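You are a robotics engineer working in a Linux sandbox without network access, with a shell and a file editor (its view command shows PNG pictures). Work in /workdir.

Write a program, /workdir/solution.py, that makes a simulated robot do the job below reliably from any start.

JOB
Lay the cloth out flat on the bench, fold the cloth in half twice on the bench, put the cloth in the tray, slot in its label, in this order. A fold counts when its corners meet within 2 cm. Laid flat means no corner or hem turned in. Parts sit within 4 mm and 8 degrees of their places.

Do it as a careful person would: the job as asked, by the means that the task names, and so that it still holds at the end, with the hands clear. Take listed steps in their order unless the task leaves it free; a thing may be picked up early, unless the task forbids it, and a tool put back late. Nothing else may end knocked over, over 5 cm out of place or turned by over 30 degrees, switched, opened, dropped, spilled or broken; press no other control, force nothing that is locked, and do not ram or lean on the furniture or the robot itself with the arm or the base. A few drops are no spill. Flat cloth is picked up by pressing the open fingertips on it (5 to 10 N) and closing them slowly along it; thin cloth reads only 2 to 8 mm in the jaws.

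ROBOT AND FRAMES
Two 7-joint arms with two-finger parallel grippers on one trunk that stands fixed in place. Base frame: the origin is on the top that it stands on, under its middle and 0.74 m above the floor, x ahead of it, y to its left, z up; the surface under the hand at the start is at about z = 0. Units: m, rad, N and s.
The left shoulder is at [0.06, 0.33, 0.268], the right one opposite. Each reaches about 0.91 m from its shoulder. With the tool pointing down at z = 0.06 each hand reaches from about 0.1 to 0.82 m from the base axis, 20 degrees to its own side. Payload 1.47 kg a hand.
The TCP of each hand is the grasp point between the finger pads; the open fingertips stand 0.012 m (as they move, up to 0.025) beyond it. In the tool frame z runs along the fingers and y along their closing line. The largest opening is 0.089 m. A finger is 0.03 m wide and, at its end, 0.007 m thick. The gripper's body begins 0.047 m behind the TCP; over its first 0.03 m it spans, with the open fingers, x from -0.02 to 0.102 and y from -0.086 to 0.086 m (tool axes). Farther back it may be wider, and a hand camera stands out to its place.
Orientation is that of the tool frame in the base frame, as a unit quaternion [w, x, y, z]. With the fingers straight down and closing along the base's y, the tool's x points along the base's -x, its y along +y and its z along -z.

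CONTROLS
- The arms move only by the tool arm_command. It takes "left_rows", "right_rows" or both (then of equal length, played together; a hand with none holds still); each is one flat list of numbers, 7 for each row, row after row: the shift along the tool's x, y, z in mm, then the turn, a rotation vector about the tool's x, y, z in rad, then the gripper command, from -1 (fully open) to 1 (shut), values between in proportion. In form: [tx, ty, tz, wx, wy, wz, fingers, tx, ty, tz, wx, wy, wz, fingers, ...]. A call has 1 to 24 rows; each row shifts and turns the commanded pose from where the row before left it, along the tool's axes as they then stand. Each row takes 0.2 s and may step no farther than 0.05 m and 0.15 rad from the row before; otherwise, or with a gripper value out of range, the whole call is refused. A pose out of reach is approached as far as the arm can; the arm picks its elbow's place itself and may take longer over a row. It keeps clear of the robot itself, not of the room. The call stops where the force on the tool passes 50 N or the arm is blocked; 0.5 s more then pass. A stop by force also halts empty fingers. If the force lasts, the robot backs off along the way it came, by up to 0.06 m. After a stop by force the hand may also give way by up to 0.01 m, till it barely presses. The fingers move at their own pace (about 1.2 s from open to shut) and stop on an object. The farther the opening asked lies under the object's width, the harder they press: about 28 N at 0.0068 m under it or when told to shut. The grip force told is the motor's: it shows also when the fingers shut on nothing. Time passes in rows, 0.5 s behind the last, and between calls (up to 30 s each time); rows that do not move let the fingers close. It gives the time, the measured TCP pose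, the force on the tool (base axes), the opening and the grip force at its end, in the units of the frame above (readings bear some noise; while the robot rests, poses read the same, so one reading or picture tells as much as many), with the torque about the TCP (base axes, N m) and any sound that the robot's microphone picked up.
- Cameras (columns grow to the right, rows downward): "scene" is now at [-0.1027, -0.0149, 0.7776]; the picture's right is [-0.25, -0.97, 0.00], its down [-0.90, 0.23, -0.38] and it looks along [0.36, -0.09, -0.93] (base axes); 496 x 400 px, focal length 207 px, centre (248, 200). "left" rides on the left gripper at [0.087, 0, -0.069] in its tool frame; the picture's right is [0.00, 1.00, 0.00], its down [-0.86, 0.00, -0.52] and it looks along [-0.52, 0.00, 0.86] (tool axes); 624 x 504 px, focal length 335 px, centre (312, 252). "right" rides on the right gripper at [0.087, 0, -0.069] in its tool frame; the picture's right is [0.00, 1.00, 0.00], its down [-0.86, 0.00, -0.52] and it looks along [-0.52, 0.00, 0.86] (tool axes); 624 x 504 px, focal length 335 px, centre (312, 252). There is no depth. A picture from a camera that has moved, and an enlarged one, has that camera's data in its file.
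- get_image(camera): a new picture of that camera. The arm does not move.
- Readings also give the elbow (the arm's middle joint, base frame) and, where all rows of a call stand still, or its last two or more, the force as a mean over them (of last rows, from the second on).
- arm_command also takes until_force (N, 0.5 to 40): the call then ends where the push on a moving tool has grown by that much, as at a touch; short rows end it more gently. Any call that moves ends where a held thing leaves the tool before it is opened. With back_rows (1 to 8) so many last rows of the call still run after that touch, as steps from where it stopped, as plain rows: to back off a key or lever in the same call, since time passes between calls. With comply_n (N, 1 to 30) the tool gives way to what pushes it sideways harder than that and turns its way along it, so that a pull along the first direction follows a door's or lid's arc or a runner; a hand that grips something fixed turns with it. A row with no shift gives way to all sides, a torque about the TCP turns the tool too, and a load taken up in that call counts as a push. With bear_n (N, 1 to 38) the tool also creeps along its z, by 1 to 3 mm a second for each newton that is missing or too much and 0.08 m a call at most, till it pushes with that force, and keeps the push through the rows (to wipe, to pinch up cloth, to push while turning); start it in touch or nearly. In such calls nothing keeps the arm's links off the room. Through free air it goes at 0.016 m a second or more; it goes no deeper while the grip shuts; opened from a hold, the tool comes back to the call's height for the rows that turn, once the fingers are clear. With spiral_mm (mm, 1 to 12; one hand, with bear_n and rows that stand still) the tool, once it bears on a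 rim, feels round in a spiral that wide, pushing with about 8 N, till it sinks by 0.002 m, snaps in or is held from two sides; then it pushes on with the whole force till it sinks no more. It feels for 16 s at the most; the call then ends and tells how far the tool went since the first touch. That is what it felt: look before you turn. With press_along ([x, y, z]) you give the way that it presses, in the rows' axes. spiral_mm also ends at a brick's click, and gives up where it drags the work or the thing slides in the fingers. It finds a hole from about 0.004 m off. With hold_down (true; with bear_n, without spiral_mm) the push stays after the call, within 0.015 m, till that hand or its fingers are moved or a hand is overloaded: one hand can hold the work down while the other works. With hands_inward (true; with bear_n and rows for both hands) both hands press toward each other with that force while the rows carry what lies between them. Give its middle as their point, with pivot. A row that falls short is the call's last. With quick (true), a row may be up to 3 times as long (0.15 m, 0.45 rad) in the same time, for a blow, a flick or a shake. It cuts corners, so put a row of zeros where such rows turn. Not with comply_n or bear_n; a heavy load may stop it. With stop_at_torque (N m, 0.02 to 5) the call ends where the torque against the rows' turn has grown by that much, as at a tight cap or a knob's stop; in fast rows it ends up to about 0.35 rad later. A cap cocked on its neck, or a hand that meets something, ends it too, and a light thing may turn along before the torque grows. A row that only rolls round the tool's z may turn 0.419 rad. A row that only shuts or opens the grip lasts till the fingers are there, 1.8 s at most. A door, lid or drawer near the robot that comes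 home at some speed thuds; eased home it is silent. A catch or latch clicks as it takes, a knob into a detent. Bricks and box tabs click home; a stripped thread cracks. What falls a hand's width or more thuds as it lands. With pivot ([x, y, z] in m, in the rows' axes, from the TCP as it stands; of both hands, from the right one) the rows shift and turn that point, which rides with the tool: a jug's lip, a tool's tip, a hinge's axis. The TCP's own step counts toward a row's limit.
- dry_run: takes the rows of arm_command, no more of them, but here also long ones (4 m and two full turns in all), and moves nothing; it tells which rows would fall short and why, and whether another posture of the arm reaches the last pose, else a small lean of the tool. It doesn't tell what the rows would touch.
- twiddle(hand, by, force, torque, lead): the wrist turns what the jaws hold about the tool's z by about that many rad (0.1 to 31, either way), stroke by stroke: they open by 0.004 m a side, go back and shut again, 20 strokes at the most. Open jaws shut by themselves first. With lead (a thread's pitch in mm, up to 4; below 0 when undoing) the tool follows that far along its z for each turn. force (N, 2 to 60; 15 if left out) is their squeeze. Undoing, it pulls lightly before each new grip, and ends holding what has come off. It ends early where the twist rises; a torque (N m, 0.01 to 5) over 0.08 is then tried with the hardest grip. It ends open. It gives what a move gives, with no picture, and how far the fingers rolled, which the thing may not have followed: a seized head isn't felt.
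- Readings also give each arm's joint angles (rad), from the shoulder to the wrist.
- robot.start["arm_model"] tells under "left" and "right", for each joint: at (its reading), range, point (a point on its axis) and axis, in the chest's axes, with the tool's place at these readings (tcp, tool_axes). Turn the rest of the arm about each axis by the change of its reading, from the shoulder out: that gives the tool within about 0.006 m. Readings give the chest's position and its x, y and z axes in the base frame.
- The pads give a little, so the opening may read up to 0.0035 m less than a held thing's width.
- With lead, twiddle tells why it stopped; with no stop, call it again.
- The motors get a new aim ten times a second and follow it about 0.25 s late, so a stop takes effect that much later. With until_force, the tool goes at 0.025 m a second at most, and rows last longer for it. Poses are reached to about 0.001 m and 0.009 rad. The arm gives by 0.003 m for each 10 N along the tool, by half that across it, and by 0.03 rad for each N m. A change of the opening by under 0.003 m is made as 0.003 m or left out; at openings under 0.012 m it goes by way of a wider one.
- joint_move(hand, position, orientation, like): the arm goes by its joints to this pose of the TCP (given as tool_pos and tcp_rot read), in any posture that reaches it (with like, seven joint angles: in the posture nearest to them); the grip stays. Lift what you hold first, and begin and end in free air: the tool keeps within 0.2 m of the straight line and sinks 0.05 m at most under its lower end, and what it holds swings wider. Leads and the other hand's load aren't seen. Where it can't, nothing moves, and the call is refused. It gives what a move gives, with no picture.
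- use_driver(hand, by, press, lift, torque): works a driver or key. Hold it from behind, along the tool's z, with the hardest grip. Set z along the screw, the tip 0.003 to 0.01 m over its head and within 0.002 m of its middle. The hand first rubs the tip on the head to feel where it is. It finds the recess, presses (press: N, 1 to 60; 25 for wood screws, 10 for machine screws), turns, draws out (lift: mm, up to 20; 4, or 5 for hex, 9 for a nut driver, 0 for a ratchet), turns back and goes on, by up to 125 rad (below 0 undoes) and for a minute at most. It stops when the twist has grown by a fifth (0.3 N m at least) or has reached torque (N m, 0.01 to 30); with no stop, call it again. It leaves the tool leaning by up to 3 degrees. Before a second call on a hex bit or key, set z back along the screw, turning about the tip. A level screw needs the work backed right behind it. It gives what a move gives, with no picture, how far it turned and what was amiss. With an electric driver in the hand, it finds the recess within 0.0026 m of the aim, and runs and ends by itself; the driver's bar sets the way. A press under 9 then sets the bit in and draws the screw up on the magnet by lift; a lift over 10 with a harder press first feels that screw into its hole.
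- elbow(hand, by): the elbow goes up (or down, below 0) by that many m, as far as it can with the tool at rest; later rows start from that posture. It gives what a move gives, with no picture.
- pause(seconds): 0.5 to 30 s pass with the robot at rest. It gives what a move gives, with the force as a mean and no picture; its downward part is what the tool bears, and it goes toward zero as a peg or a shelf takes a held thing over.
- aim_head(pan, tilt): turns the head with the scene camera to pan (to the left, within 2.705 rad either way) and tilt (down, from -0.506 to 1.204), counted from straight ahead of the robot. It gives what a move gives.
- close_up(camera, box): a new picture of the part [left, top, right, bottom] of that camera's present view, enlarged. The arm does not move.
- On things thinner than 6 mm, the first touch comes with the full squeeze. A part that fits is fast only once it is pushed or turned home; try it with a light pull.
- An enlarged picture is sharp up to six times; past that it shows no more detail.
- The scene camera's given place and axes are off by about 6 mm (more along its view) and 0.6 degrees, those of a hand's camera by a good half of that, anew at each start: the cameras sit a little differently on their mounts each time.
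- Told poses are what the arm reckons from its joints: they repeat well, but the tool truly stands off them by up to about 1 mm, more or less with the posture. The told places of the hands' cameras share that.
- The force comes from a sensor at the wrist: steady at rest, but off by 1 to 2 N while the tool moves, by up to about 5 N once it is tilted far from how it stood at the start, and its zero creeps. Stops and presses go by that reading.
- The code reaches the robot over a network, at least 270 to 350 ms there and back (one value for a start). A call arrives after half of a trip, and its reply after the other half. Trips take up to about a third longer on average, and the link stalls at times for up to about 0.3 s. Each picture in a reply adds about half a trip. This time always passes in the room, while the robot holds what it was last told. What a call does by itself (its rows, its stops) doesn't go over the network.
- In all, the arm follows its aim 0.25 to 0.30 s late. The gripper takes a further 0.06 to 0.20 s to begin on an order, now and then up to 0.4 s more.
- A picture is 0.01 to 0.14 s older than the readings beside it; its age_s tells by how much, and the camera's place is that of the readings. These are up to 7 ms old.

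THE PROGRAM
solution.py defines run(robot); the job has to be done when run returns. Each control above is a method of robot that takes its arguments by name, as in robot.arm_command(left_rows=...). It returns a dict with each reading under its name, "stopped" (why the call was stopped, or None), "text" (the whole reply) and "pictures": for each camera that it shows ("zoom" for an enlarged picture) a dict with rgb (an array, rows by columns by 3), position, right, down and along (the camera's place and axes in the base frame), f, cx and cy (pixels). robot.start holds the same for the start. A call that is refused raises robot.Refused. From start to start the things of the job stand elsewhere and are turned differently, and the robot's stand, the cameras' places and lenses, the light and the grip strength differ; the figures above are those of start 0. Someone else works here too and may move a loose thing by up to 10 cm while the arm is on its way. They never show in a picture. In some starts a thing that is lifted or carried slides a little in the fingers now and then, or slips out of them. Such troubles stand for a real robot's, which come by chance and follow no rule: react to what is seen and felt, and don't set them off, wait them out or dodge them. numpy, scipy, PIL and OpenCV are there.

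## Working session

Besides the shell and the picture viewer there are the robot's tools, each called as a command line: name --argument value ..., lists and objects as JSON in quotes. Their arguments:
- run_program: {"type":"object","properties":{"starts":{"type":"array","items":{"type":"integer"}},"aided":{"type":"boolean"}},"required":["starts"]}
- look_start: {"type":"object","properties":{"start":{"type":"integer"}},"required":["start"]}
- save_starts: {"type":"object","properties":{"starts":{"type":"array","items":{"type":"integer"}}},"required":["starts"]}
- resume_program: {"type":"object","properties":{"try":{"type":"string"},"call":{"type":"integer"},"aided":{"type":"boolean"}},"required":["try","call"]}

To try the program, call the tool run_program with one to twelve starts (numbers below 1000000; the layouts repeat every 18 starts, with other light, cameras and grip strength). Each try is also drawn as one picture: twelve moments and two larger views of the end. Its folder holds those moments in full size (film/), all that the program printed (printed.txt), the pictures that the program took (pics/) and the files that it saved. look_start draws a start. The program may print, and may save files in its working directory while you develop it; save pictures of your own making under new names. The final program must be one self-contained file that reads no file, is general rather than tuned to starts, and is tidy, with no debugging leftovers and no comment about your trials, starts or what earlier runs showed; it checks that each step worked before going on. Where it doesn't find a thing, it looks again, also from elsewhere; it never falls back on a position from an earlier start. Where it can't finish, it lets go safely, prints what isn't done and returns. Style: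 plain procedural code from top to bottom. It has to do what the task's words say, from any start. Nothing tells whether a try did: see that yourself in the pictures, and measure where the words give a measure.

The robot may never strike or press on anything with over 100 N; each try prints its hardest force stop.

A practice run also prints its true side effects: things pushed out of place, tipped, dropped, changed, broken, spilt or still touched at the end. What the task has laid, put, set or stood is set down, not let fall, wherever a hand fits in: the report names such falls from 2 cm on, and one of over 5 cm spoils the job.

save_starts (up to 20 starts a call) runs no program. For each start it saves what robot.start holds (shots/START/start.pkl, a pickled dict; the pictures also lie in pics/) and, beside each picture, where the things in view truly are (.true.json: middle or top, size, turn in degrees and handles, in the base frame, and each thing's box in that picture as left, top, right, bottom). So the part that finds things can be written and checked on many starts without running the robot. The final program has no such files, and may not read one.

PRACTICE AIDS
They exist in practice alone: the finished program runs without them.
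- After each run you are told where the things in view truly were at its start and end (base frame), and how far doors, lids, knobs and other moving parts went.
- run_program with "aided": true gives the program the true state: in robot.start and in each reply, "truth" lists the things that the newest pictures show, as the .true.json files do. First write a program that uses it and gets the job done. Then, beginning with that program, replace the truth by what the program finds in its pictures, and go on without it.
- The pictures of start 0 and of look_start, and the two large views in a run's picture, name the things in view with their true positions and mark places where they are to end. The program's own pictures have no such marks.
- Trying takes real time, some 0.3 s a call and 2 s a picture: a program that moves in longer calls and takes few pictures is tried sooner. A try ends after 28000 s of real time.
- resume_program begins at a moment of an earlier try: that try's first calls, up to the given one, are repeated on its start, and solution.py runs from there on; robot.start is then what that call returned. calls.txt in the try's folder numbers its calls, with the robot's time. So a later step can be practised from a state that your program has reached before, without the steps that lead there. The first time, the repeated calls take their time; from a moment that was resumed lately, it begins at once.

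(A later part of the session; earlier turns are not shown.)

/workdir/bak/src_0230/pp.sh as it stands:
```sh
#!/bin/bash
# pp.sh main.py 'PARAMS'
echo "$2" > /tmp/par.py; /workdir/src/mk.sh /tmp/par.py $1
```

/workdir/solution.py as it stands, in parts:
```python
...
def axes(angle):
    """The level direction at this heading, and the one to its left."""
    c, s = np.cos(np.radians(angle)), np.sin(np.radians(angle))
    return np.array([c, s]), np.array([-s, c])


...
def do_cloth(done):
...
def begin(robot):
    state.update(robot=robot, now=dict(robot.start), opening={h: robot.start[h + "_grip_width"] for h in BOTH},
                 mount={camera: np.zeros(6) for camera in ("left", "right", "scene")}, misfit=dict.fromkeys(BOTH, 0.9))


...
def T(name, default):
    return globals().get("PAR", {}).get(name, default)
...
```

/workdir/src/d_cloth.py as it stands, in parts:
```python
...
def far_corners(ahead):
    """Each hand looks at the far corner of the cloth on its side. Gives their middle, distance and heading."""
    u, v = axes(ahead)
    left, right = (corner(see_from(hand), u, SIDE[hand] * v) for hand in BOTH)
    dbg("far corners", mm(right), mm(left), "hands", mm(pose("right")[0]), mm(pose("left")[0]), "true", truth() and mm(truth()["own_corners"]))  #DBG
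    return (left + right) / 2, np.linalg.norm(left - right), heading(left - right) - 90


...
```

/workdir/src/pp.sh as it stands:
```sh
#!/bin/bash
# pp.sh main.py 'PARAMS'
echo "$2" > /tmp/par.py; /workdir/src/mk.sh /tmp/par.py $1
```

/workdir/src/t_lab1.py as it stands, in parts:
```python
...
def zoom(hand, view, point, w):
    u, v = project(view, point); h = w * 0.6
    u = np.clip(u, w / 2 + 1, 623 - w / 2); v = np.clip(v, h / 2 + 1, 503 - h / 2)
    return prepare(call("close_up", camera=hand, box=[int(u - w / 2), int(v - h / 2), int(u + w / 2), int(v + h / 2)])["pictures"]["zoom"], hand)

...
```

```bash
cd /workdir/runs; for s in 112 113 119 120 121; do echo == $s; grep -E "far corners|widened|lifted|over apart|^.{0,8}strip|seen" 206_start$s/log.txt | head -14 | cut -c1-220; done; grep -h "^strip" 17[15]_*/printed.txt 180_*/printed.txt 181_*/printed.txt; grep -n "F1A" ../bak/*/d_cloth.py ../src/old_d_cloth.txt 2>/dev/null | head; ls 175_start43
```

```text
== 112
[12] seen [[334, -830], [363, -626], [74, -610], [68, -752]] [206, 289, 142, 278] 0.0485
[32] seen [[503, -456], [521, -177], [226, -158], [228, -438]] [280, 295, 280, 275] 0.0797
[37] far corners [504, -457] [523, -178] hands [500, -432, 90] [514, -201, 90] true [[506, -456, 3], [524, -178, 5], [224, -158, 1], [230, -438, 1]]
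[64]    lifted apart 229.1 pull 2.3 1.5 w 2.5 1.9 z 329 330
[71] far corners [445, -460] [361, -191] hands [338, -472, 104] [268, -252, 106] true [[347, -473, 67], [271, -246, 69], [406, -178, 2], [474, -448, 1]]
[74] far corners [471, -450] [389, -182] hands [366, -458, 80] [297, -237, 79] true [[375, -462, 44], [300, -231, 42], [408, -176, 2], [473, -449, 1]]
[78] far corners [475, -448] [408, -176] hands [430, -436, 51] [362, -214, 52] true [[440, -439, 15], [366, -208, 14], [408, -176, 2], [473, -449, 1]]
[81]    over apart 232.4 pull 5.5 5.2 w 2.8 1.9 z 35 37
[92] seen [[480, -450], [415, -167], [265, -194], [336, -493]] [290, 153, 307, 150] 0.0419
[108] seen [[556, -322], [555, -175], [264, -173], [252, -322]] [147, 291, 150, 304] 0.0413
[108] strip      top-bottom (ahead, left): right [9, -1] left [-11, -1] len [292, 292] top 15
[162] seen [[396, -420], [467, -278], [329, -207], [264, -351]] [159, 155, 159, 148] 0.0224
== 113
[12] seen [[359, -847], [359, -642], [76, -668], [88, -807]] [205, 284, 139, 274] 0.0465
[32] seen [[499, -452], [515, -174], [224, -161], [228, -434]] [279, 292, 274, 272] 0.0758
[39] far corners [499, -453] [514, -171] hands [496, -427, 90] [509, -198, 91] true [[498, -452, 3], [514, -172, 5], [216, -157, 1], [224, -435, 1]]
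[62]    lifted apart 230.9 pull 3.1 2.9 w 2.8 2.0 z 329 330
[69] far corners [449, -457] [360, -190] hands [338, -472, 105] [269, -250, 107] true [[344, -471, 68], [273, -243, 69], [405, -176, 2], [476, -446, 1]]
[72] far corners [477, -447] [386, -181] hands [370, -457, 79] [296, -236, 79] true [[375, -455, 41], [300, -229, 41], [406, -175, 2], [475, -446, 1]]
[75] far corners [477, -446] [406, -175] hands [436, -434, 52] [360, -214, 51] true [[442, -431, 15], [364, -207, 13], [406, -175, 2], [475, -446, 1]]
[79]    over apart 232.4 pull 5.7 5.5 w 3.2 2.0 z 37 36
[90] seen [[481, -449], [416, -168], [269, -199], [346, -493]] [288, 150, 304, 142] 0.0402
[106] seen [[556, -329], [559, -188], [273, -167], [255, -313]] [141, 286, 147, 301] 0.0398
[106] strip      top-bottom (ahead, left): right [4, -1] left [-10, 0] len [290, 289] top 15
[160] seen [[399, -410], [457, -284], [332, -209], [273, -342]] [140, 145, 145, 143] 0.0191
== 119
[12] seen [[302, -771], [333, -568], [46, -552], [38, -691]] [205, 287, 140, 276] 0.0477
[31] seen [[505, -454], [518, -175], [224, -164], [231, -440]] [280, 294, 276, 274] 0.0774
[36] far corners [505, -456] [519, -173] hands [501, -430, 90] [512, -198, 90] true [[506, -453, 3], [518, -175, 5], [219, -163, 1], [231, -441, 1]]
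[62]    lifted apart 231.5 pull 4.1 3.7 w 2.0 2.0 z 328 330
[70] far corners [446, -460] [358, -191] hands [339, -472, 104] [268, -250, 108] true [[346, -474, 67], [271, -244, 70], [406, -178, 1], [474, -448, 1]]
[73] far corners [474, -450] [383, -184] hands [367, -459, 79] [294, -238, 79] true [[375, -459, 42], [297, -233, 41], [406, -178, 2], [474, -448, 1]]
[76] far corners [476, -449] [406, -177] hands [434, -437, 52] [356, -217, 50] true [[442, -438, 14], [359, -212, 12], [406, -178, 2], [474, -448, 1]]
[79]    over apart 232.9 pull 6.2 5.7 w 2.0 2.0 z 35 36
[90] seen [[482, -453], [415, -170], [266, -200], [342, -495]] [290, 152, 304, 147] 0.0412
[106] seen [[558, -326], [558, -181], [268, -175], [256, -323]] [145, 290, 149, 302] 0.0409
[106] strip      top-bottom (ahead, left): right [6, -5] left [-12, 0] len [294, 289] top 15
[161] seen [[464, -386], [510, -234], [364, -189], [324, -334]] [159, 153, 151, 149] 0.0223
== 120
[12] seen [[316, -830], [336, -620], [42, -620], [42, -765]] [210, 293, 145, 282] 0.0502
[32] seen [[501, -456], [515, -177], [220, -164], [226, -443]] [279, 296, 279, 275] 0.0794
[38] far corners [502, -456] [518, -176] hands [496, -431, 90] [509, -201, 90] true [[504, -455, 3], [519, -176, 5], [219, -162, 1], [229, -441, 1]]
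[60]    lifted apart 230.9 pull 3.1 3.4 w 2.4 2.4 z 329 330
[68] far corners [437, -463] [359, -190] hands [339, -471, 104] [268, -250, 106] true [[348, -472, 67], [273, -244, 69], [407, -176, 1], [475, -447, 1]]
[70] far corners [455, -455] [382, -182] hands [358, -458, 79] [293, -235, 80] true [[366, -458, 41], [297, -230, 42], [411, -175, 2], [473, -448, 1]]
[73] far corners [474, -448] [411, -173] hands [415, -439, 52] [354, -214, 51] true [[423, -438, 14], [358, -208, 14], [412, -174, 2], [472, -448, 1]]
[76]    over apart 232.6 pull 5.3 5.3 w 2.4 2.4 z 36 36
[87] seen [[475, -450], [420, -165], [268, -189], [334, -489]] [290, 154, 307, 147] 0.0418
[103] seen [[558, -321], [555, -177], [264, -172], [253, -322]] [144, 291, 150, 306] 0.0415
[103] strip      top-bottom (ahead, left): right [6, 3] left [-13, -1] len [291, 295] top 15
[160] seen [[405, -415], [465, -267], [323, -208], [274, -347]] [159, 153, 147, 148] 0.0212
== 121
[12] seen [[339, -862], [386, -662], [103, -622], [83, -762]] [205, 286, 141, 276] 0.0471
[33] seen [[497, -456], [518, -177], [225, -158], [225, -434]] [279, 294, 276, 273] 0.0768
[39] far corners [499, -456] [519, -176] hands [494, -432, 91] [512, -201, 91] true [[499, -455, 3], [520, -176, 5], [223, -156, 1], [224, -433, 1]]
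[62]    lifted apart 229.8 pull 2.5 3.1 w 2.9 2.3 z 328 330
[69] far corners [445, -455] [353, -187] hands [339, -471, 104] [268, -250, 108] true [[345, -472, 66], [273, -244, 72], [400, -174, 2], [477, -439, 1]]
[72] far corners [471, -443] [374, -179] hands [365, -454, 78] [290, -235, 78] true [[372, -453, 40], [295, -228, 42], [402, -172, 2], [475, -440, 1]]
[75] far corners [478, -440] [401, -170] hands [429, -431, 51] [350, -213, 51] true [[436, -432, 13], [354, -206, 15], [402, -172, 2], [475, -440, 1]]
[78]    over apart 231.9 pull 4.2 4.8 w 2.9 2.3 z 36 36
[89] seen [[479, -444], [412, -160], [265, -192], [341, -485]] [292, 151, 303, 144] 0.0408
[106] seen [[556, -322], [556, -180], [267, -173], [255, -320]] [142, 289, 148, 300] 0.0404
[106] strip      top-bottom (ahead, left): right [4, 2] left [-9, -1] len [291, 294] top 14
[162] seen [[400, -413], [468, -272], [329, -210], [272, -342]] [157, 152, 143, 146] 0.0208
strip      top-bottom (ahead, left): right [7, -4] left [-7, -2] len [293, 292] top 14
strip      top-bottom (ahead, left): right [5, -3] left [-13, -3] len [292, 292] top 14
strip      top-bottom (ahead, left): right [7, -4] left [-11, -2] len [292, 290] top 15
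strip      top-bottom (ahead, left): right [4, -6] left [-11, -1] len [294, 289] top 14
strip      top-bottom (ahead, left): right [4, -8] left [-4, -5] len [282, 280] top 13
strip      top-bottom (ahead, left): right [4, -8] left [-2, -5] len [284, 280] top 13
strip      top-bottom (ahead, left): right [5, -8] left [-5, -3] len [288, 283] top 14
strip      top-bottom (ahead, left): right [6, -7] left [-4, -5] len [286, 284] top 14
strip      top-bottom (ahead, left): right [11, -8] left [-1, -3] len [294, 289] top 13
strip      top-bottom (ahead, left): right [9, -8] left [-2, -2] len [293, 287] top 13
strip      top-bottom (ahead, left): right [8, -10] left [-2, -2] len [295, 287] top 13
strip      top-bottom (ahead, left): right [8, -7] left [-2, -1] len [294, 288] top 13
strip      top-bottom (ahead, left): right [8, -5] left [-9, -2] len [294, 291] top 14
strip      top-bottom (ahead, left): right [7, -3] left [-9, -2] len [293, 292] top 14
strip      top-bottom (ahead, left): right [8, -5] left [-8, 0] len [294, 289] top 14
calls.txt
film
film.png
log.txt
pics
printed.txt
solution.py
```

```bash
cd /workdir/src; python3 - <<'E'
p='d_cloth.py'; s=open(p).read()
s=s.replace('''        u, v = axes(ahead)
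        middle = middle - (short + T("F1U", 0.005)) * u + T("F1V", -0.002) * v
''','''        u, v = axes(ahead)
        middle, ahead = middle - (short + T("F1U", 0.005)) * u + T("F1V", -0.002) * v, ahead - T("F1A", 0) * (short < 0.05)
''')
open(p,'w').write(s)
E
cat > t_cloth.py <<'E'


def run(robot):
    begin(robot)
    print({k: v for k, v in PAR.items() if k != "GRIPS"})
    do_cloth([])
E
./pp.sh t_cloth.py 'import os; R=os.urandom(4); OP=0.056; PAR=dict(F1A=(2.5,4.0)[R[0]%2], F1U=0.003, F1V=(0.0,0.003)[R[1]%2], PROPPED=0.0072, CTRIES=6, GRIPS=((0,OP),(0,0.06),(0,0.058),(0,0.062),(0,0.066)))'; python3 -c "import ast;ast.parse(open('/workdir/solution.py').read())"
```

```text
(no output)
```

run_program --starts '[124,125,126,127,128,130,131,132,133,134,135,136]' --aided true

```text
start 124: the program ran to its end; ended at 216 s after 100 calls; force stops 0; side effects: none; picture: runs/207_start124/film.png
truly, at the start (base frame, m): cloth middle [0.205, -0.676, 0.006], its own corners [[0.342, -0.778, 0.003], [0.343, -0.57, 0.005], [0.054, -0.597, 0.001], [0.067, -0.734, 0.001]], 59% lying open; bench top [0.225, -0.22, 0.0], turned 90.0 degrees; tray top [0.38, 0.01, 0.014], turned 90.0 degrees; label card middle [0.55, -0.03, 0.035], turned 90.0 degrees; tray middle [0.38, 0.01, 0.037], turned 90.0 degrees; fabric project board middle [0.42, 0.01, 0.012], turned 90.0 degrees
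truly, at the end (base frame, m): cloth middle [0.37, 0.015, 0.019], its own corners [[0.286, -0.036, 0.015], [0.301, -0.04, 0.018], [0.282, -0.043, 0.017], [0.288, -0.041, 0.015]], 26% lying open; bench top [0.225, -0.22, 0.0], turned 90.0 degrees; tray top [0.38, 0.01, 0.014], turned 90.0 degrees; label card middle [0.55, -0.03, 0.035], turned 90.0 degrees; tray middle [0.38, 0.01, 0.037], turned 90.0 degrees; fabric project board middle [0.42, 0.01, 0.012], turned 90.0 degrees
{'F1A': 4.0, 'F1U': 0.003, 'F1V': 0.003, 'PROPPED': 0.0072, 'CTRIES': 6}
strip      top-bottom (ahead, left): right [4, 4] left [-14, 0] len [292, 296] top 15
ridge [9, 3] 0 56
ridge [3, 3] 0 60
packet   al [8, -3, -6, 1] lat [0, -6, 7, -2] | outer -10 inner -7 gap 5 rot -1 m 15 MAX 16 top 24
scoop 2.4
in tray  al [4, 0, -3, -1] lat [3, -12, 7, 1] | outer -4 inner -2 gap 4 rot 4 m 21 MAX 19 top 41
in tray? [[49, -84], [71, 59], [-82, 92], [-94, -53]] [145, 156, 145, 146] 0.0200

start 125: the program ran to its end; ended at 199 s after 84 calls; force stops 0; side effects: none; picture: runs/207_start125/film.png
truly, at the start (base frame, m): cloth middle [0.229, -0.706, 0.006], its own corners [[0.383, -0.78, 0.003], [0.343, -0.575, 0.005], [0.065, -0.658, 0.001], [0.105, -0.789, 0.001]], 59% lying open; bench top [0.225, -0.22, 0.0], turned 90.0 degrees; tray top [0.38, 0.01, 0.014], turned 90.0 degrees; label card middle [0.55, -0.03, 0.035], turned 90.0 degrees; tray middle [0.38, 0.01, 0.037], turned 90.0 degrees; fabric project board middle [0.42, 0.01, 0.012], turned 90.0 degrees
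truly, at the end (base frame, m): cloth middle [0.378, 0.008, 0.018], its own corners [[0.31, -0.059, 0.015], [0.31, -0.054, 0.018], [0.307, -0.079, 0.015], [0.311, -0.062, 0.015]], 28% lying open; bench top [0.225, -0.22, 0.0], turned 90.0 degrees; tray top [0.38, 0.01, 0.014], turned 90.0 degrees; label card middle [0.55, -0.03, 0.035], turned 90.0 degrees; tray middle [0.38, 0.01, 0.037], turned 90.0 degrees; fabric project board middle [0.42, 0.01, 0.012], turned 90.0 degrees
{'F1A': 4.0, 'F1U': 0.003, 'F1V': 0.0, 'PROPPED': 0.0072, 'CTRIES': 6}
strip      top-bottom (ahead, left): right [2, -9] left [-9, -4] len [294, 289] top 14
ridge [3, 3] 0 56
packet   al [5, -2, -8, 6] lat [-1, -6, 6, 1] | outer -7 inner -13 gap 2 rot -0 m 9 MAX 14 top 23
scoop 3.6
in tray  al [4, 9, -15, 1] lat [-1, -1, 3, -2] | outer 5 inner -17 gap 14 rot -2 m 4 MAX 25 top 37
in tray? [[75, -81], [69, 75], [-87, 60], [-67, -86]] [157, 157, 147, 142] 0.0214

start 126: the program ran to its end; ended at 202 s after 86 calls; force stops 0; side effects: none; picture: runs/207_start126/film.png
truly, at the start (base frame, m): cloth middle [0.198, -0.669, 0.006], its own corners [[0.308, -0.799, 0.003], [0.356, -0.597, 0.005], [0.068, -0.557, 0.001], [0.05, -0.694, 0.001]], 60% lying open; bench top [0.225, -0.22, 0.0], turned 90.0 degrees; tray top [0.38, 0.01, 0.014], turned 90.0 degrees; label card middle [0.55, -0.03, 0.035], turned 90.0 degrees; tray middle [0.38, 0.01, 0.037], turned 90.0 degrees; fabric project board middle [0.42, 0.01, 0.012], turned 90.0 degrees
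truly, at the end (base frame, m): cloth middle [0.381, 0.005, 0.018], its own corners [[0.309, -0.061, 0.015], [0.317, -0.061, 0.018], [0.304, -0.069, 0.018], [0.314, -0.067, 0.015]], 26% lying open; bench top [0.225, -0.22, 0.0], turned 90.0 degrees; tray top [0.38, 0.01, 0.014], turned 90.0 degrees; label card middle [0.55, -0.03, 0.035], turned 90.0 degrees; tray middle [0.38, 0.01, 0.037], turned 90.0 degrees; fabric project board middle [0.42, 0.01, 0.012], turned 90.0 degrees
{'F1A': 2.5, 'F1U': 0.003, 'F1V': 0.003, 'PROPPED': 0.0072, 'CTRIES': 6}
strip      top-bottom (ahead, left): right [4, -1] left [-13, 0] len [293, 292] top 14
ridge [3, 4] 0 56
packet   al [4, -3, -1, 0] lat [2, -9, 8, -1] | outer -7 inner -1 gap 1 rot 1 m 20 MAX 17 top 24
scoop 6.7
in tray  al [4, 3, -4, -3] lat [2, -6, 7, -3] | outer -0 inner -2 gap 7 rot -1 m 18 MAX 15 top 39
in tray? [[77, -82], [72, 67], [-79, 67], [-72, -77]] [149, 151, 145, 149] 0.0209

start 127: the program ran to its end; ended at 191 s after 84 calls; force stops 0; side effects: none; picture: runs/207_start127/film.png
truly, at the start (base frame, m): cloth middle [0.209, -0.663, 0.006], its own corners [[0.367, -0.728, 0.003], [0.316, -0.526, 0.005], [0.043, -0.624, 0.001], [0.09, -0.754, 0.001]], 60% lying open; bench top [0.225, -0.22, 0.0], turned 90.0 degrees; tray top [0.38, 0.01, 0.014], turned 90.0 degrees; label card middle [0.55, -0.03, 0.035], turned 90.0 degrees; tray middle [0.38, 0.01, 0.037], turned 90.0 degrees; fabric project board middle [0.42, 0.01, 0.012], turned 90.0 degrees
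truly, at the end (base frame, m): cloth middle [0.382, 0.011, 0.018], its own corners [[0.304, -0.05, 0.015], [0.317, -0.052, 0.018], [0.308, -0.065, 0.018], [0.309, -0.057, 0.015]], 27% lying open; bench top [0.225, -0.22, 0.0], turned 90.0 degrees; tray top [0.38, 0.01, 0.014], turned 90.0 degrees; label card middle [0.55, -0.03, 0.035], turned 90.0 degrees; tray middle [0.38, 0.01, 0.037], turned 90.0 degrees; fabric project board middle [0.42, 0.01, 0.012], turned 90.0 degrees
{'F1A': 4.0, 'F1U': 0.003, 'F1V': 0.0, 'PROPPED': 0.0072, 'CTRIES': 6}
strip      top-bottom (ahead, left): right [0, -2] left [-9, -4] len [289, 291] top 14
ridge [4, 3] 0 56
packet   al [3, 0, -5, 2] lat [0, -6, 4, 1] | outer -3 inner -7 gap 3 rot 1 m 9 MAX 11 top 25
scoop 8.4
in tray  al [6, 4, -9, -1] lat [6, -7, 1, 0] | outer -2 inner -8 gap 10 rot 6 m 14 MAX 16 top 36
in tray? [[76, -75], [73, 72], [-76, 74], [-69, -74]] [147, 149, 148, 145] 0.0207

start 128: the program ran to its end; ended at 240 s after 101 calls; force stops 0; side effects: none; picture: runs/207_start128/film.png
truly, at the start (base frame, m): cloth middle [0.197, -0.636, 0.006], its own corners [[0.326, -0.749, 0.003], [0.343, -0.542, 0.005], [0.053, -0.545, 0.001], [0.055, -0.684, 0.001]], 59% lying open; bench top [0.225, -0.22, 0.0], turned 90.0 degrees; tray top [0.38, 0.01, 0.014], turned 90.0 degrees; label card middle [0.55, -0.03, 0.035], turned 90.0 degrees; tray middle [0.38, 0.01, 0.037], turned 90.0 degrees; fabric project board middle [0.42, 0.01, 0.012], turned 90.0 degrees
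truly, at the end (base frame, m): cloth middle [0.38, 0.017, 0.017], its own corners [[0.31, -0.052, 0.015], [0.32, -0.056, 0.018], [0.304, -0.056, 0.017], [0.312, -0.055, 0.015]], 27% lying open; bench top [0.225, -0.22, 0.0], turned 90.0 degrees; tray top [0.38, 0.01, 0.014], turned 90.0 degrees; label card middle [0.55, -0.03, 0.035], turned 90.0 degrees; tray middle [0.38, 0.01, 0.037], turned 90.0 degrees; fabric project board middle [0.42, 0.01, 0.012], turned 90.0 degrees
{'F1A': 4.0, 'F1U': 0.003, 'F1V': 0.003, 'PROPPED': 0.0072, 'CTRIES': 6}
strip      top-bottom (ahead, left): right [4, -1] left [-16, 1] len [293, 291] top 15
ridge [3, 9] 0 56
ridge [3, 5] 0 60
packet   al [6, -1, -5, 0] lat [1, -6, 8, -2] | outer -7 inner -5 gap 5 rot -2 m 16 MAX 14 top 23
scoop 3.2
in tray  al [3, -1, -1, 0] lat [1, -8, 8, 0] | outer -4 inner -1 gap 1 rot 1 m 18 MAX 16 top 38
in tray? [[76, -69], [73, 84], [-85, 76], [-72, -65]] [152, 158, 142, 148] 0.0206

start 130: the program ran to its end; ended at 208 s after 87 calls; force stops 0; side effects: none; picture: runs/207_start130/film.png
truly, at the start (base frame, m): cloth middle [0.213, -0.71, 0.006], its own corners [[0.334, -0.832, 0.003], [0.365, -0.625, 0.005], [0.075, -0.61, 0.001], [0.068, -0.747, 0.001]], 59% lying open; bench top [0.225, -0.22, 0.0], turned 90.0 degrees; tray top [0.38, 0.01, 0.014], turned 90.0 degrees; label card middle [0.55, -0.03, 0.035], turned 90.0 degrees; tray middle [0.38, 0.01, 0.037], turned 90.0 degrees; fabric project board middle [0.42, 0.01, 0.012], turned 90.0 degrees
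truly, at the end (base frame, m): cloth middle [0.379, 0.008, 0.018], its own corners [[0.312, -0.06, 0.015], [0.305, -0.048, 0.017], [0.304, -0.074, 0.019], [0.316, -0.064, 0.015]], 27% lying open; bench top [0.225, -0.22, 0.0], turned 90.0 degrees; tray top [0.38, 0.01, 0.014], turned 90.0 degrees; label card middle [0.55, -0.03, 0.035], turned 90.0 degrees; tray middle [0.38, 0.01, 0.037], turned 90.0 degrees; fabric project board middle [0.42, 0.01, 0.012], turned 90.0 degrees
{'F1A': 4.0, 'F1U': 0.003, 'F1V': 0.0, 'PROPPED': 0.0072, 'CTRIES': 6}
strip      top-bottom (ahead, left): right [1, -3] left [-13, -2] len [293, 293] top 15
ridge [3, 4] 0 56
packet   al [1, 6, -5, -1] lat [-3, 0, 8, -5] | outer 5 inner -4 gap 7 rot -8 m 10 MAX 14 top 22
scoop 2.9
in tray  al [2, 13, -13, -2] lat [-3, 4, 5, -7] | outer 12 inner -10 gap 15 rot -10 m 5 MAX 26 top 36
in tray? [[72, -81], [72, 74], [-62, 76], [-73, -82]] [155, 134, 159, 145] 0.0215

start 131: the program ran to its end; ended at 252 s after 101 calls; force stops 0; side effects: none; picture: runs/207_start131/film.png
truly, at the start (base frame, m): cloth middle [0.219, -0.745, 0.006], its own corners [[0.356, -0.848, 0.003], [0.358, -0.639, 0.005], [0.068, -0.665, 0.001], [0.081, -0.803, 0.001]], 60% lying open; bench top [0.225, -0.22, 0.0], turned 90.0 degrees; tray top [0.38, 0.01, 0.014], turned 90.0 degrees; label card middle [0.55, -0.03, 0.035], turned 90.0 degrees; tray middle [0.38, 0.01, 0.037], turned 90.0 degrees; fabric project board middle [0.42, 0.01, 0.012], turned 90.0 degrees
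truly, at the end (base frame, m): cloth middle [0.377, 0.008, 0.018], its own corners [[0.308, -0.055, 0.015], [0.305, -0.048, 0.017], [0.296, -0.065, 0.016], [0.31, -0.061, 0.015]], 27% lying open; bench top [0.225, -0.22, 0.0], turned 90.0 degrees; tray top [0.38, 0.01, 0.014], turned 90.0 degrees; label card middle [0.55, -0.03, 0.035], turned 90.0 degrees; tray middle [0.38, 0.01, 0.037], turned 90.0 degrees; fabric project board middle [0.42, 0.01, 0.012], turned 90.0 degrees
{'F1A': 4.0, 'F1U': 0.003, 'F1V': 0.0, 'PROPPED': 0.0072, 'CTRIES': 6}
strip      top-bottom (ahead, left): right [-1, -1] left [-11, -3] len [291, 293] top 15
ridge [4, 10] 0 56
ridge [3, 7] 0 60
packet   al [1, 3, -1, -2] lat [-7, 0, 12, -5] | outer 2 inner 1 gap 4 rot -12 m 9 MAX 19 top 20
scoop 7.7
in tray  al [2, 9, -8, -4] lat [-3, 0, 9, -5] | outer 7 inner -4 gap 11 rot -8 m 11 MAX 19 top 36
in tray? [[73, -81], [71, 73], [-61, 76], [-77, -73]] [154, 131, 150, 149] 0.0201

start 132: the program ran to its end; ended at 201 s after 85 calls; force stops 0; side effects: none; picture: runs/207_start132/film.png
truly, at the start (base frame, m): cloth middle [0.229, -0.733, 0.006], its own corners [[0.345, -0.859, 0.003], [0.385, -0.655, 0.005], [0.096, -0.626, 0.001], [0.083, -0.764, 0.001]], 60% lying open; bench top [0.225, -0.22, 0.0], turned 90.0 degrees; tray top [0.38, 0.01, 0.014], turned 90.0 degrees; label card middle [0.55, -0.03, 0.035], turned 90.0 degrees; tray middle [0.38, 0.01, 0.037], turned 90.0 degrees; fabric project board middle [0.42, 0.01, 0.012], turned 90.0 degrees
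truly, at the end (base frame, m): cloth middle [0.383, 0.009, 0.018], its own corners [[0.312, -0.057, 0.015], [0.311, -0.049, 0.018], [0.307, -0.071, 0.02], [0.315, -0.062, 0.015]], 28% lying open; bench top [0.225, -0.22, 0.0], turned 90.0 degrees; tray top [0.38, 0.01, 0.014], turned 90.0 degrees; label card middle [0.55, -0.03, 0.035], turned 90.0 degrees; tray middle [0.38, 0.01, 0.037], turned 90.0 degrees; fabric project board middle [0.42, 0.01, 0.012], turned 90.0 degrees
{'F1A': 4.0, 'F1U': 0.003, 'F1V': 0.003, 'PROPPED': 0.0072, 'CTRIES': 6}
strip      top-bottom (ahead, left): right [6, -3] left [-14, 0] len [294, 291] top 15
ridge [4, 3] 0 56
packet   al [4, -1, -6, 2] lat [0, -5, 6, -1] | outer -5 inner -7 gap 4 rot -0 m 12 MAX 12 top 23
scoop 4.3
in tray  al [3, 11, -11, -2] lat [-1, 0, 4, -4] | outer 8 inner -9 gap 14 rot -4 m 7 MAX 22 top 36
in tray? [[73, -83], [77, 74], [-83, 58], [-70, -80]] [156, 160, 138, 142] 0.0215

start 133: the program ran to its end; ended at 208 s after 88 calls; force stops 0; side effects: none; picture: runs/207_start133/film.png
truly, at the start (base frame, m): cloth middle [0.292, -0.7, 0.006], its own corners [[0.433, -0.796, 0.003], [0.425, -0.588, 0.005], [0.137, -0.628, 0.001], [0.157, -0.765, 0.001]], 59% lying open; bench top [0.225, -0.22, 0.0], turned 90.0 degrees; tray top [0.38, 0.01, 0.014], turned 90.0 degrees; label card middle [0.55, -0.03, 0.035], turned 90.0 degrees; tray middle [0.38, 0.01, 0.037], turned 90.0 degrees; fabric project board middle [0.42, 0.01, 0.012], turned 90.0 degrees
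truly, at the end (base frame, m): cloth middle [0.384, 0.016, 0.018], its own corners [[0.312, -0.056, 0.015], [0.324, -0.043, 0.018], [0.311, -0.06, 0.018], [0.317, -0.057, 0.015]], 26% lying open; bench top [0.225, -0.22, 0.0], turned 90.0 degrees; tray top [0.38, 0.01, 0.014], turned 90.0 degrees; label card middle [0.55, -0.03, 0.035], turned 90.0 degrees; tray middle [0.38, 0.01, 0.037], turned 90.0 degrees; fabric project board middle [0.42, 0.01, 0.012], turned 90.0 degrees
{'F1A': 4.0, 'F1U': 0.003, 'F1V': 0.003, 'PROPPED': 0.0072, 'CTRIES': 6}
strip      top-bottom (ahead, left): right [4, -3] left [-14, 0] len [294, 291] top 15
ridge [3, 4] 0 56
packet   al [3, 0, -4, 1] lat [1, -5, 7, -3] | outer -3 inner -5 gap 3 rot -3 m 17 MAX 13 top 22
scoop 6.8
in tray  al [-2, 11, -6, -3] lat [4, -8, 5, -1] | outer 13 inner -3 gap 9 rot 3 m 18 MAX 21 top 38
in tray? [[81, -64], [72, 83], [-81, 67], [-65, -69]] [148, 153, 137, 146] 0.0198

start 134: the program ran to its end; ended at 194 s after 84 calls; force stops 0; side effects: none; picture: runs/207_start134/film.png
truly, at the start (base frame, m): cloth middle [0.24, -0.714, 0.006], its own corners [[0.379, -0.815, 0.003], [0.378, -0.607, 0.005], [0.088, -0.636, 0.001], [0.103, -0.774, 0.001]], 59% lying open; bench top [0.225, -0.22, 0.0], turned 90.0 degrees; tray top [0.38, 0.01, 0.014], turned 90.0 degrees; label card middle [0.55, -0.03, 0.035], turned 90.0 degrees; fabric project board middle [0.42, 0.01, 0.012], turned 90.0 degrees; tray middle [0.38, 0.01, 0.037], turned 90.0 degrees
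truly, at the end (base frame, m): cloth middle [0.373, 0.015, 0.018], its own corners [[0.29, -0.04, 0.015], [0.299, -0.042, 0.019], [0.287, -0.047, 0.019], [0.294, -0.041, 0.015]], 27% lying open; bench top [0.225, -0.22, 0.0], turned 90.0 degrees; tray top [0.38, 0.01, 0.014], turned 90.0 degrees; label card middle [0.55, -0.03, 0.035], turned 90.0 degrees; tray middle [0.38, 0.01, 0.037], turned 90.0 degrees; fabric project board middle [0.42, 0.01, 0.012], turned 90.0 degrees
{'F1A': 2.5, 'F1U': 0.003, 'F1V': 0.0, 'PROPPED': 0.0072, 'CTRIES': 6}
strip      top-bottom (ahead, left): right [4, -6] left [-7, -2] len [294, 290] top 14
ridge [4, 4] 0 56
packet   al [6, 0, -7, 1] lat [6, -6, 1, -1] | outer -6 inner -8 gap 6 rot 5 m 13 MAX 14 top 26
scoop 2.0
in tray  al [3, 0, -4, 1] lat [2, -7, 6, -2] | outer -2 inner -6 gap 3 rot 1 m 16 MAX 13 top 39
in tray? [[56, -84], [72, 69], [-77, 91], [-90, -57]] [154, 150, 148, 149] 0.0206

start 135: the program ran to its end; ended at 263 s after 115 calls; force stops 0; side effects: none; picture: runs/207_start135/film.png
truly, at the start (base frame, m): cloth middle [0.208, -0.737, 0.006], its own corners [[0.337, -0.85, 0.003], [0.354, -0.642, 0.005], [0.063, -0.646, 0.001], [0.066, -0.785, 0.001]], 60% lying open; bench top [0.225, -0.22, 0.0], turned 90.0 degrees; tray top [0.38, 0.01, 0.014], turned 90.0 degrees; label card middle [0.55, -0.03, 0.035], turned 90.0 degrees; tray middle [0.38, 0.01, 0.037], turned 90.0 degrees; fabric project board middle [0.42, 0.01, 0.012], turned 90.0 degrees
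truly, at the end (base frame, m): cloth middle [0.379, 0.017, 0.018], its own corners [[0.307, -0.055, 0.015], [0.308, -0.037, 0.018], [0.3, -0.054, 0.017], [0.309, -0.053, 0.016]], 26% lying open; bench top [0.225, -0.22, 0.0], turned 90.0 degrees; tray top [0.38, 0.01, 0.014], turned 90.0 degrees; label card middle [0.55, -0.03, 0.035], turned 90.0 degrees; tray middle [0.38, 0.01, 0.037], turned 90.0 degrees; fabric project board middle [0.42, 0.01, 0.012], turned 90.0 degrees
{'F1A': 4.0, 'F1U': 0.003, 'F1V': 0.003, 'PROPPED': 0.0072, 'CTRIES': 6}
strip      top-bottom (ahead, left): right [5, -6] left [-10, -3] len [294, 291] top 14
ridge [3, 9] 0 56
ridge [4, 4] 0 60
packet   al [2, 2, -4, -1] lat [-3, -3, 8, -3] | outer 0 inner -3 gap 5 rot -5 m 11 MAX 12 top 22
scoop 0.0
scoop 3.5
in tray  al [-5, 13, -4, -3] lat [-1, -2, 6, -3] | outer 18 inner -1 gap 8 rot -4 m 10 MAX 19 top 38
in tray? [[74, -68], [73, 79], [-76, 79], [-72, -62]] [147, 149, 141, 147] 0.0190

start 136: the program ran to its end; ended at 198 s after 84 calls; force stops 0; side effects: none; picture: runs/207_start136/film.png
truly, at the start (base frame, m): cloth middle [0.184, -0.716, 0.006], its own corners [[0.318, -0.822, 0.003], [0.325, -0.614, 0.005], [0.035, -0.633, 0.001], [0.044, -0.772, 0.001]], 60% lying open; bench top [0.225, -0.22, 0.0], turned 90.0 degrees; tray top [0.38, 0.01, 0.014], turned 90.0 degrees; label card middle [0.55, -0.03, 0.035], turned 90.0 degrees; tray middle [0.38, 0.01, 0.037], turned 90.0 degrees; fabric project board middle [0.42, 0.01, 0.012], turned 90.0 degrees
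truly, at the end (base frame, m): cloth middle [0.387, 0.017, 0.018], its own corners [[0.32, -0.057, 0.015], [0.318, -0.044, 0.018], [0.313, -0.061, 0.016], [0.321, -0.056, 0.016]], 27% lying open; bench top [0.225, -0.22, 0.0], turned 90.0 degrees; tray top [0.38, 0.01, 0.014], turned 90.0 degrees; label card middle [0.55, -0.03, 0.035], turned 90.0 degrees; tray middle [0.38, 0.01, 0.037], turned 90.0 degrees; fabric project board middle [0.42, 0.01, 0.012], turned 90.0 degrees
{'F1A': 2.5, 'F1U': 0.003, 'F1V': 0.0, 'PROPPED': 0.0072, 'CTRIES': 6}
strip      top-bottom (ahead, left): right [3, -3] left [-8, -4] len [293, 294] top 14
ridge [3, 4] 0 56
packet   al [1, 4, -5, 0] lat [-3, 0, 7, -3] | outer 3 inner -5 gap 5 rot -6 m 7 MAX 12 top 21
scoop 3.5
in tray  al [-3, 10, -6, -2] lat [-2, 0, 5, -3] | outer 13 inner -5 gap 8 rot -5 m 6 MAX 18 top 37
in tray? [[87, -64], [76, 86], [-75, 76], [-62, -69]] [150, 151, 146, 149] 0.0204
```

```bash
cd /workdir/runs; for d in $(ls -d 1[5-9][0-9]_* 20[0-5]_* ); do f=$d/printed.txt; if ! grep -q "^strip" $f && grep -q "^scoop" $f; then echo "$d $(head -1 $f | cut -c1-120) | $(grep '^scoop' $f | cut -c1-12 | tr '\n' ' ') | $(grep '^in tray ' $f | grep -v '?' | head -1 | cut -c1-140)"; fi; done; cat ../src/t_s.py; cat ../dev/zm.py; ls 19[6-9]*/pics | head -40
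```

```text
150_start40 turned     top-bottom (ahead, left): right [2, 3] left [-9, -13] len [282, 298] top 14 | scoop 4  alo  | in tray  along [-2, 12, -6, -5] lat [1, -3, 3, 0] z [-1, 2, 0, -1] rot 0 max 19 top 37
151_start41 turned     top-bottom (ahead, left): right [6, -9] left [-6, -2] len [295, 288] top 14 | scoop 7  alo  | in tray  along [-4, 14, -6, -4] lat [5, -1, -2, -2] z [-2, 1, 1, -1] rot 3 max 20 top 39
152_start41 scoop 6  along [4, -1, -4, 1] lat [5, -7, 2, 0] z [-1, 2, 1, -1] rot 5 max 13 top 27 | scoop 6  alo  | in tray  along [-4, 13, -7, -4] lat [5, 1, -3, -2] z [-2, 1, 1, -2] rot 3 max 20 top 39
153_start40 scoop 9  along [4, 2, -6, -1] lat [2, -7, 4, 1] z [-1, 4, -1, -1] rot 3 max 15 top 25 | scoop 9  alo  | in tray  along [0, 17, -10, -8] lat [4, -4, 0, -1] z [-1, 2, -1, -1] rot 4 max 27 top 37
154_start45 scoop 9  along [3, 1, -5, 2] lat [1, -1, 7, -6] z [-1, 1, 0, -1] rot -6 max 15 top 26 | scoop 9  alo  | in tray  along [2, 8, -8, -3] lat [4, -1, 4, -7] z [-1, 2, 1, -1] rot -3 max 17 top 35
155_start40 scoop 5  along [5, 2, -6, -1] lat [2, -7, 4, 1] z [-1, 3, -1, -1] rot 3 max 14 top 23 | scoop 5  alo  | in tray  along [-2, 11, -5, -5] lat [1, -1, 2, -1] z [-1, 3, 0, -1] rot -1 max 18 top 37
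156_start41 scoop 3  along [2, 3, -5, -1] lat [5, -5, 1, -1] z [-2, 1, 1, -2] rot 4 max 10 top 28 | scoop 3  alo  | in tray  along [-2, 8, -4, -1] lat [5, -4, 0, -2] z [-2, 1, 1, -1] rot 4 max 14 top 38
157_start40 scoop 8  along [3, 9, -8, -3] lat [3, -9, 4, 1] z [-1, 3, -1, -1] rot 5 max 22 top 27 | scoop 8  alo  | in tray  along [1, 8, -6, -4] lat [6, -9, 2, 2] z [-1, 2, 0, -1] rot 8 max 18 top 36
158_start45 scoop 7  along [3, 1, -6, 2] lat [1, -1, 7, -6] z [-1, 1, 0, -1] rot -6 max 15 top 24 | scoop 7  alo  | in tray  along [-1, 3, -2, -1] lat [4, -4, 5, -5] z [-1, 2, 1, -1] rot -1 max 9 top 37
159_start42 scoop 8  along [6, -1, -6, 2] lat [6, -11, 3, 2] z [-1, 3, -1, -1] rot 8 max 18 top 38 | scoop 8  alo  | in tray  along [3, 4, -7, -1] lat [6, -9, 2, 2] z [-1, 3, -1, -1] rot 7 max 15 top 42
160_start44 scoop 4  along [5, -1, -6, 2] lat [0, 0, 7, -7] z [0, 2, 0, 0] rot -7 max 16 top 28 | scoop 4  alo  | in tray  along [2, -2, 0, 0] lat [5, -6, 4, -4] z [-2, 1, 1, -1] rot 2 max 12 top 38
161_start41 scoop 4  along [4, -1, -4, 2] lat [5, -6, 2, 0] z [-1, 2, 1, -1] rot 5 max 12 top 25 | scoop 4  alo  | in tray  along [-2, 6, -3, -2] lat [4, -1, 1, -3] z [-2, 1, 1, -1] rot 1 max 10 top 38
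162_start40 scoop 2  along [3, 6, -7, -2] lat [1, -7, 4, 1] z [-1, 3, -1, -1] rot 2 max 18 top 26 | scoop 2  alo  | in tray  along [1, 21, -12, -11] lat [6, 1, -2, -4] z [-3, 0, 7, -3] rot 2 max 34 top 38
169_start101 packet   along [9, -1, -14, 6] lat [8, -5, -6, 3] z [-1, 1, 1, -1] rot 11 max 28 top 25 | scoop 2.4 al  | in tray  along [-17, 21, 10, -13] lat [6, 2, -9, 1] z [-3, 1, 2, 0] rot 7 max 38 top 39
170_start46 packet   along [3, -2, -3, 3] lat [3, -9, 2, 4] z [-1, 2, 1, -1] rot 7 max 15 top 27 | scoop 5.9 al  | in tray  along [-5, -3, -5, 14] lat [-17, 6, 15, -5] z [0, 1, 0, 0] rot -22 max 32 top 51
196_start78 before   al [2, 4, -5, -2] lat [2, -4, 3, -1] | outer 1 inner -3 gap 6 rot 1 m 10 MAX 11 top 22 | scoop 6.4  | in tray  al [-6, 28, -12, -9] lat [1, -3, 4, -1] | outer 34 inner -3 gap 21 rot -1 m 9 MAX 41 top 46
199_start78 {'D': 0.03, 'W': 0.044, 'TILT': 2.5, 'PICS': ('pressed', 'closed', 'up')} | scoop 2.8  | in tray  al [-6, 19, -8, -5] lat [2, 0, 0, -2] | outer 25 inner -3 gap 13 rot -0 m 4 MAX 27 top 38
200_start78 {'D': 0.016, 'W': 0.03, 'BACK': 1.3, 'PICS': ('pressed', 'closed', 'up')} | scoop 1.6  | 
201_start78 {'PICS': ('closed', 'up', 'down')} | scoop 6.4  | in tray  al [5, 8, -9, -4] lat [7, -5, -2, -1] | outer 3 inner -5 gap 13 rot 6 m 10 MAX 17 top 38
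202_start78 {'Q': 1, 'LAT': 0.028, 'MORE': -0.004} | scoop 7.2  | in tray  al [-1, 11, -6, -4] lat [3, -2, 0, -1] | outer 12 inner -2 gap 10 rot 2 m 6 MAX 17 top 38
203_start78 {'Q': 1, 'LAT': 0.01, 'W': 0.076, 'MORE': -0.004} | scoop 9.2  | in tray  al [-49, 21, 14, 15] lat [6, -9, 3, 1] | outer 70 inner -1 gap -28 rot 7 m 17 MAX 73 top 59
205_start78 {'PICS': ('closed', 'up', 'down')} | scoop 2.0  | in tray  al [14, 32, -25, -21] lat [15, -15, 2, -3] | outer 18 inner -4 gap 46 rot 13 m 35 MAX 59 top 48
def side(tag, u):
    if tag in T("PICS", ()):
        v = snap("right"); p = pose("left")[0]
        dzoom("right", v, p - at(0.02 * u, 0.03), 200)
        pack(tag, u, "right")
def run(robot):
    resume(robot); print(PAR)
    for p, a in (([0.25, -0.30, 0.11], -140), ([0.25, -0.36, 0.12], -120)) if T("PICS", ()) else ():
        try: swing_to("right", np.array(p), down(a, 42)); break
        except robot.Refused: print("refused", a)
    v = snap("left"); C = tquad().mean(0)
    seen = C + 0.145 * axes(LANDING)[0] - 0.065 * axes(LANDING)[1]
    move(with_jaws(trailing(seen - 0.045 * axes(LANDING)[0], 0.15, LANDING, 0), OPEN))
    edge, ahead = fold_edge(see_from("left", 0.006)); u, v = axes(ahead)
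    W, F = T("W", 0.03), T("F", 12)
    tips = edge + (W / 2 - T("D", 0.016)) * u + T("LAT", 0.0) * v
    move(*[with_jaws(trailing(tips, z, ahead, T("TILT", 3.5)), W) for z in (0.07, 0.05)], step=0.02)
    free = {"left": twist("left")}; touch("left", 0.0); bear_evenly(free, W, F, T("EVEN", 3))
    side("pressed", u)
    steps = list(np.linspace(W, 0.012, 2 + int(W / T("RATE", 0.015)))) + [0.0] * 3
    play({"left": [(pose("left")[0] + T("BACK", 1.0) * at(-u, 0) * (W - max(w, 0.008)) / 2, pose("left")[1], w) for w in steps]}, bear_n=F)
    say("scoop %.1f" % (1000 * width("left")))
    side("closed", u)
    facing = 90
    move(trailing(pose("left")[0][:2] - 0.009 * u, 0.05, ahead, 0), step=0.012); side("up", u); u, v = axes(90)
    move(*[trailing(state["tray"][:2] + forth * u + T("LAT", 0.0) * v, z, facing, tilt) for forth, z, tilt in ((-0.17, 0.135, -10), (-0.03, 0.145, -15), (-0.015, 0.12, -15), (0.04, 0.08, -5), (0.067, 0.05, 0))], step=0.012)
    set_jaws(["left"], 0.026)
    rise(["left"], 0.12, 0.012)
    pack("in tray", u)
from PIL import Image
import glob,sys
n=int(sys.argv[1]); k=int(sys.argv[2]) if len(sys.argv)>2 else 3
D=sorted(glob.glob('/workdir/runs/*'))[-n:]
W=Image.new('RGB',((k+1)*500,n*400))
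for r,d in enumerate(D):
    for c,f in enumerate(sorted(glob.glob(d+'/pics/*zoom.png'))[-k:]+sorted(glob.glob(d+'/pics/*left.png'))[-1:]):
        W.paste(Image.open(f).convert('RGB').rotate(180).resize((500,400),Image.LANCZOS),(500*c,400*r))
W.save('/tmp/m.png')
196_start78/pics:
094_left.json
094_left.png
096_left.json
096_left.png
099_left.json
099_left.png
100_right.json
100_right.png
101_zoom.json
101_zoom.png
108_right.json
108_right.png
109_zoom.json
109_zoom.png
111_right.json
111_right.png
112_zoom.json
112_zoom.png
114_right.json
114_right.png
116_zoom.json
116_zoom.png
118_right.json
118_right.png
119_zoom.json
119_zoom.png
121_right.json
121_right.png
122_zoom.json
122_zoom.png
125_right.json
125_right.png
126_zoom.json
126_zoom.png
128_right.json
128_right.png
129_zoom.json
129_zoom.png
131_right.json
```

```bash
cd /workdir/runs; python3 - <<'E'
from PIL import Image
import glob
fs=sorted(glob.glob('196_start78/pics/*zoom.png'))[:8]+sorted(glob.glob('201_start78/pics/*zoom.png'))[:4]
W=Image.new('RGB',(4*480,3*340))
for i,f in enumerate(fs): W.paste(Image.open(f).convert('RGB').rotate(180).resize((480,340),Image.LANCZOS),(480*(i%4),340*(i//4)))
W.save('/tmp/m.png')
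E
cat 196_start78/printed.txt; cat 201_start78/printed.txt 202_start78/printed.txt; cat ../src/t_s2.py
```

```text
before   al [2, 4, -5, -2] lat [2, -4, 3, -1] | outer 1 inner -3 gap 6 rot 1 m 10 MAX 11 top 22
pressed  al [2, 4, -5, -2] lat [2, -4, 3, -1] | outer 1 inner -3 gap 6 rot 1 m 10 MAX 11 top 22
scoop 6.4
closed   al [1, 10, -6, -4] lat [1, 0, 2, -3] | outer 9 inner -2 gap 11 rot -2 m 5 MAX 16 top 23
up       al [-1, 14, -8, -5] lat [0, 3, 1, -4] | outer 15 inner -3 gap 13 rot -4 m 2 MAX 22 top 28
-0.170   al [1, 8, -5, -5] lat [1, -6, 5, 0] | outer 7 inner 0 gap 10 rot 1 m 12 MAX 24 top 121
-0.030   al [-6, 27, -11, -9] lat [1, -6, 5, -1] | outer 33 inner -2 gap 20 rot 0 m 13 MAX 40 top 131
-0.015   al [-7, 27, -11, -9] lat [2, -7, 6, 0] | outer 34 inner -2 gap 20 rot 2 m 15 MAX 40 top 108
0.040    al [-6, 28, -11, -9] lat [1, -5, 4, -1] | outer 34 inner -2 gap 21 rot 0 m 11 MAX 40 top 67
0.067    al [-6, 28, -12, -9] lat [1, -4, 4, -1] | outer 34 inner -3 gap 21 rot -0 m 10 MAX 41 top 49
open     al [-6, 28, -12, -9] lat [1, -3, 4, -1] | outer 34 inner -3 gap 21 rot -1 m 9 MAX 41 top 46
in tray  al [-6, 28, -12, -9] lat [1, -3, 4, -1] | outer 34 inner -3 gap 21 rot -1 m 9 MAX 41 top 46
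{'PICS': ('closed', 'up', 'down')}
scoop 6.4
closed   al [3, 3, -5, -2] lat [2, -6, 4, 0] | outer 0 inner -3 gap 6 rot 2 m 12 MAX 12 top 39
up       al [3, 2, -4, -1] lat [2, -6, 4, 0] | outer -2 inner -3 gap 5 rot 2 m 13 MAX 12 top 54
down     al [10, 1, -9, -2] lat [5, -7, 2, 1] | outer -9 inner -7 gap 11 rot 6 m 13 MAX 19 top 60
in tray  al [5, 8, -9, -4] lat [7, -5, -2, -1] | outer 3 inner -5 gap 13 rot 6 m 10 MAX 17 top 38
{'Q': 1, 'LAT': 0.028, 'MORE': -0.004}
scoop 7.2
closed   al [1, 9, -7, -4] lat [2, -3, 3, -2] | outer 7 inner -3 gap 10 rot 0 m 8 MAX 16 top 33
down     al [-2, 10, -5, -4] lat [2, -3, 1, 0] | outer 12 inner -1 gap 8 rot 2 m 6 MAX 16 top 60
touch    al [-2, 11, -6, -4] lat [3, -3, 1, 0] | outer 13 inner -2 gap 10 rot 3 m 7 MAX 18 top 53
in tray  al [-1, 11, -6, -4] lat [3, -2, 0, -1] | outer 12 inner -2 gap 10 rot 2 m 6 MAX 17 top 38
def side(tag, u):
    if tag in T("PICS", ()):
        v = snap("right"); p = pose("left")[0]
        dzoom("right", v, p - at(0.0 * u, 0.03), 260)
        pack(tag, u, "right")
def run(robot):
    resume(robot); print(PAR)
    if T("PICS", ()): swing_to("right", np.array([0.25, -0.36, 0.12]), down(-120, 42))
    v = snap("left"); C = tquad().mean(0)
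    seen = C + 0.145 * axes(LANDING)[0] - 0.065 * axes(LANDING)[1]
    move(with_jaws(trailing(seen - 0.045 * axes(LANDING)[0], 0.15, LANDING, 0), OPEN))
    edge, ahead = fold_edge(see_from("left", 0.006)); u, v = axes(ahead)
    W, F, D = T("W", 0.064), T("F", 12), T("D", 0.012)
    tips = edge - (W / 2 + D) * u + T("LAT", 0.0) * v
    move(*[with_jaws(trailing(tips, z, ahead, 0), W) for z in (0.07, 0.05)], step=0.02)
    pinch(["left"], W, F, 3, T("BACK", 1.0) * at(-u, 0))
    say("scoop %.1f" % (1000 * width("left")))
    side("closed", u); T("Q", 0) and pack("closed", u)
    move(trailing(pose("left")[0][:2], 0.06, ahead, 0), step=0.012); side("up", u); u, v = axes(90)
    end = 0.073 - D - W / 2 - T("BACK", 1.0) * (W / 2 - 0.004)
    move(*[trailing(state["tray"][:2] + forth * u + T("LAT", 0.0) * v, z, 90, 0) for forth, z in ((-0.2, 0.125), (end - 0.05, 0.125), (end - 0.04, 0.09), (end, 0.055))], step=0.012)
    side("down", u); T("Q", 0) and pack("down", u)
    touch("left", 0.014); T("Q", 0) and pack("touch", u)
    unpinch(["left"], W + T("MORE", 0.004), T("BACK", 1.0) * at(-u, 0))
    pack("in tray", u)
```

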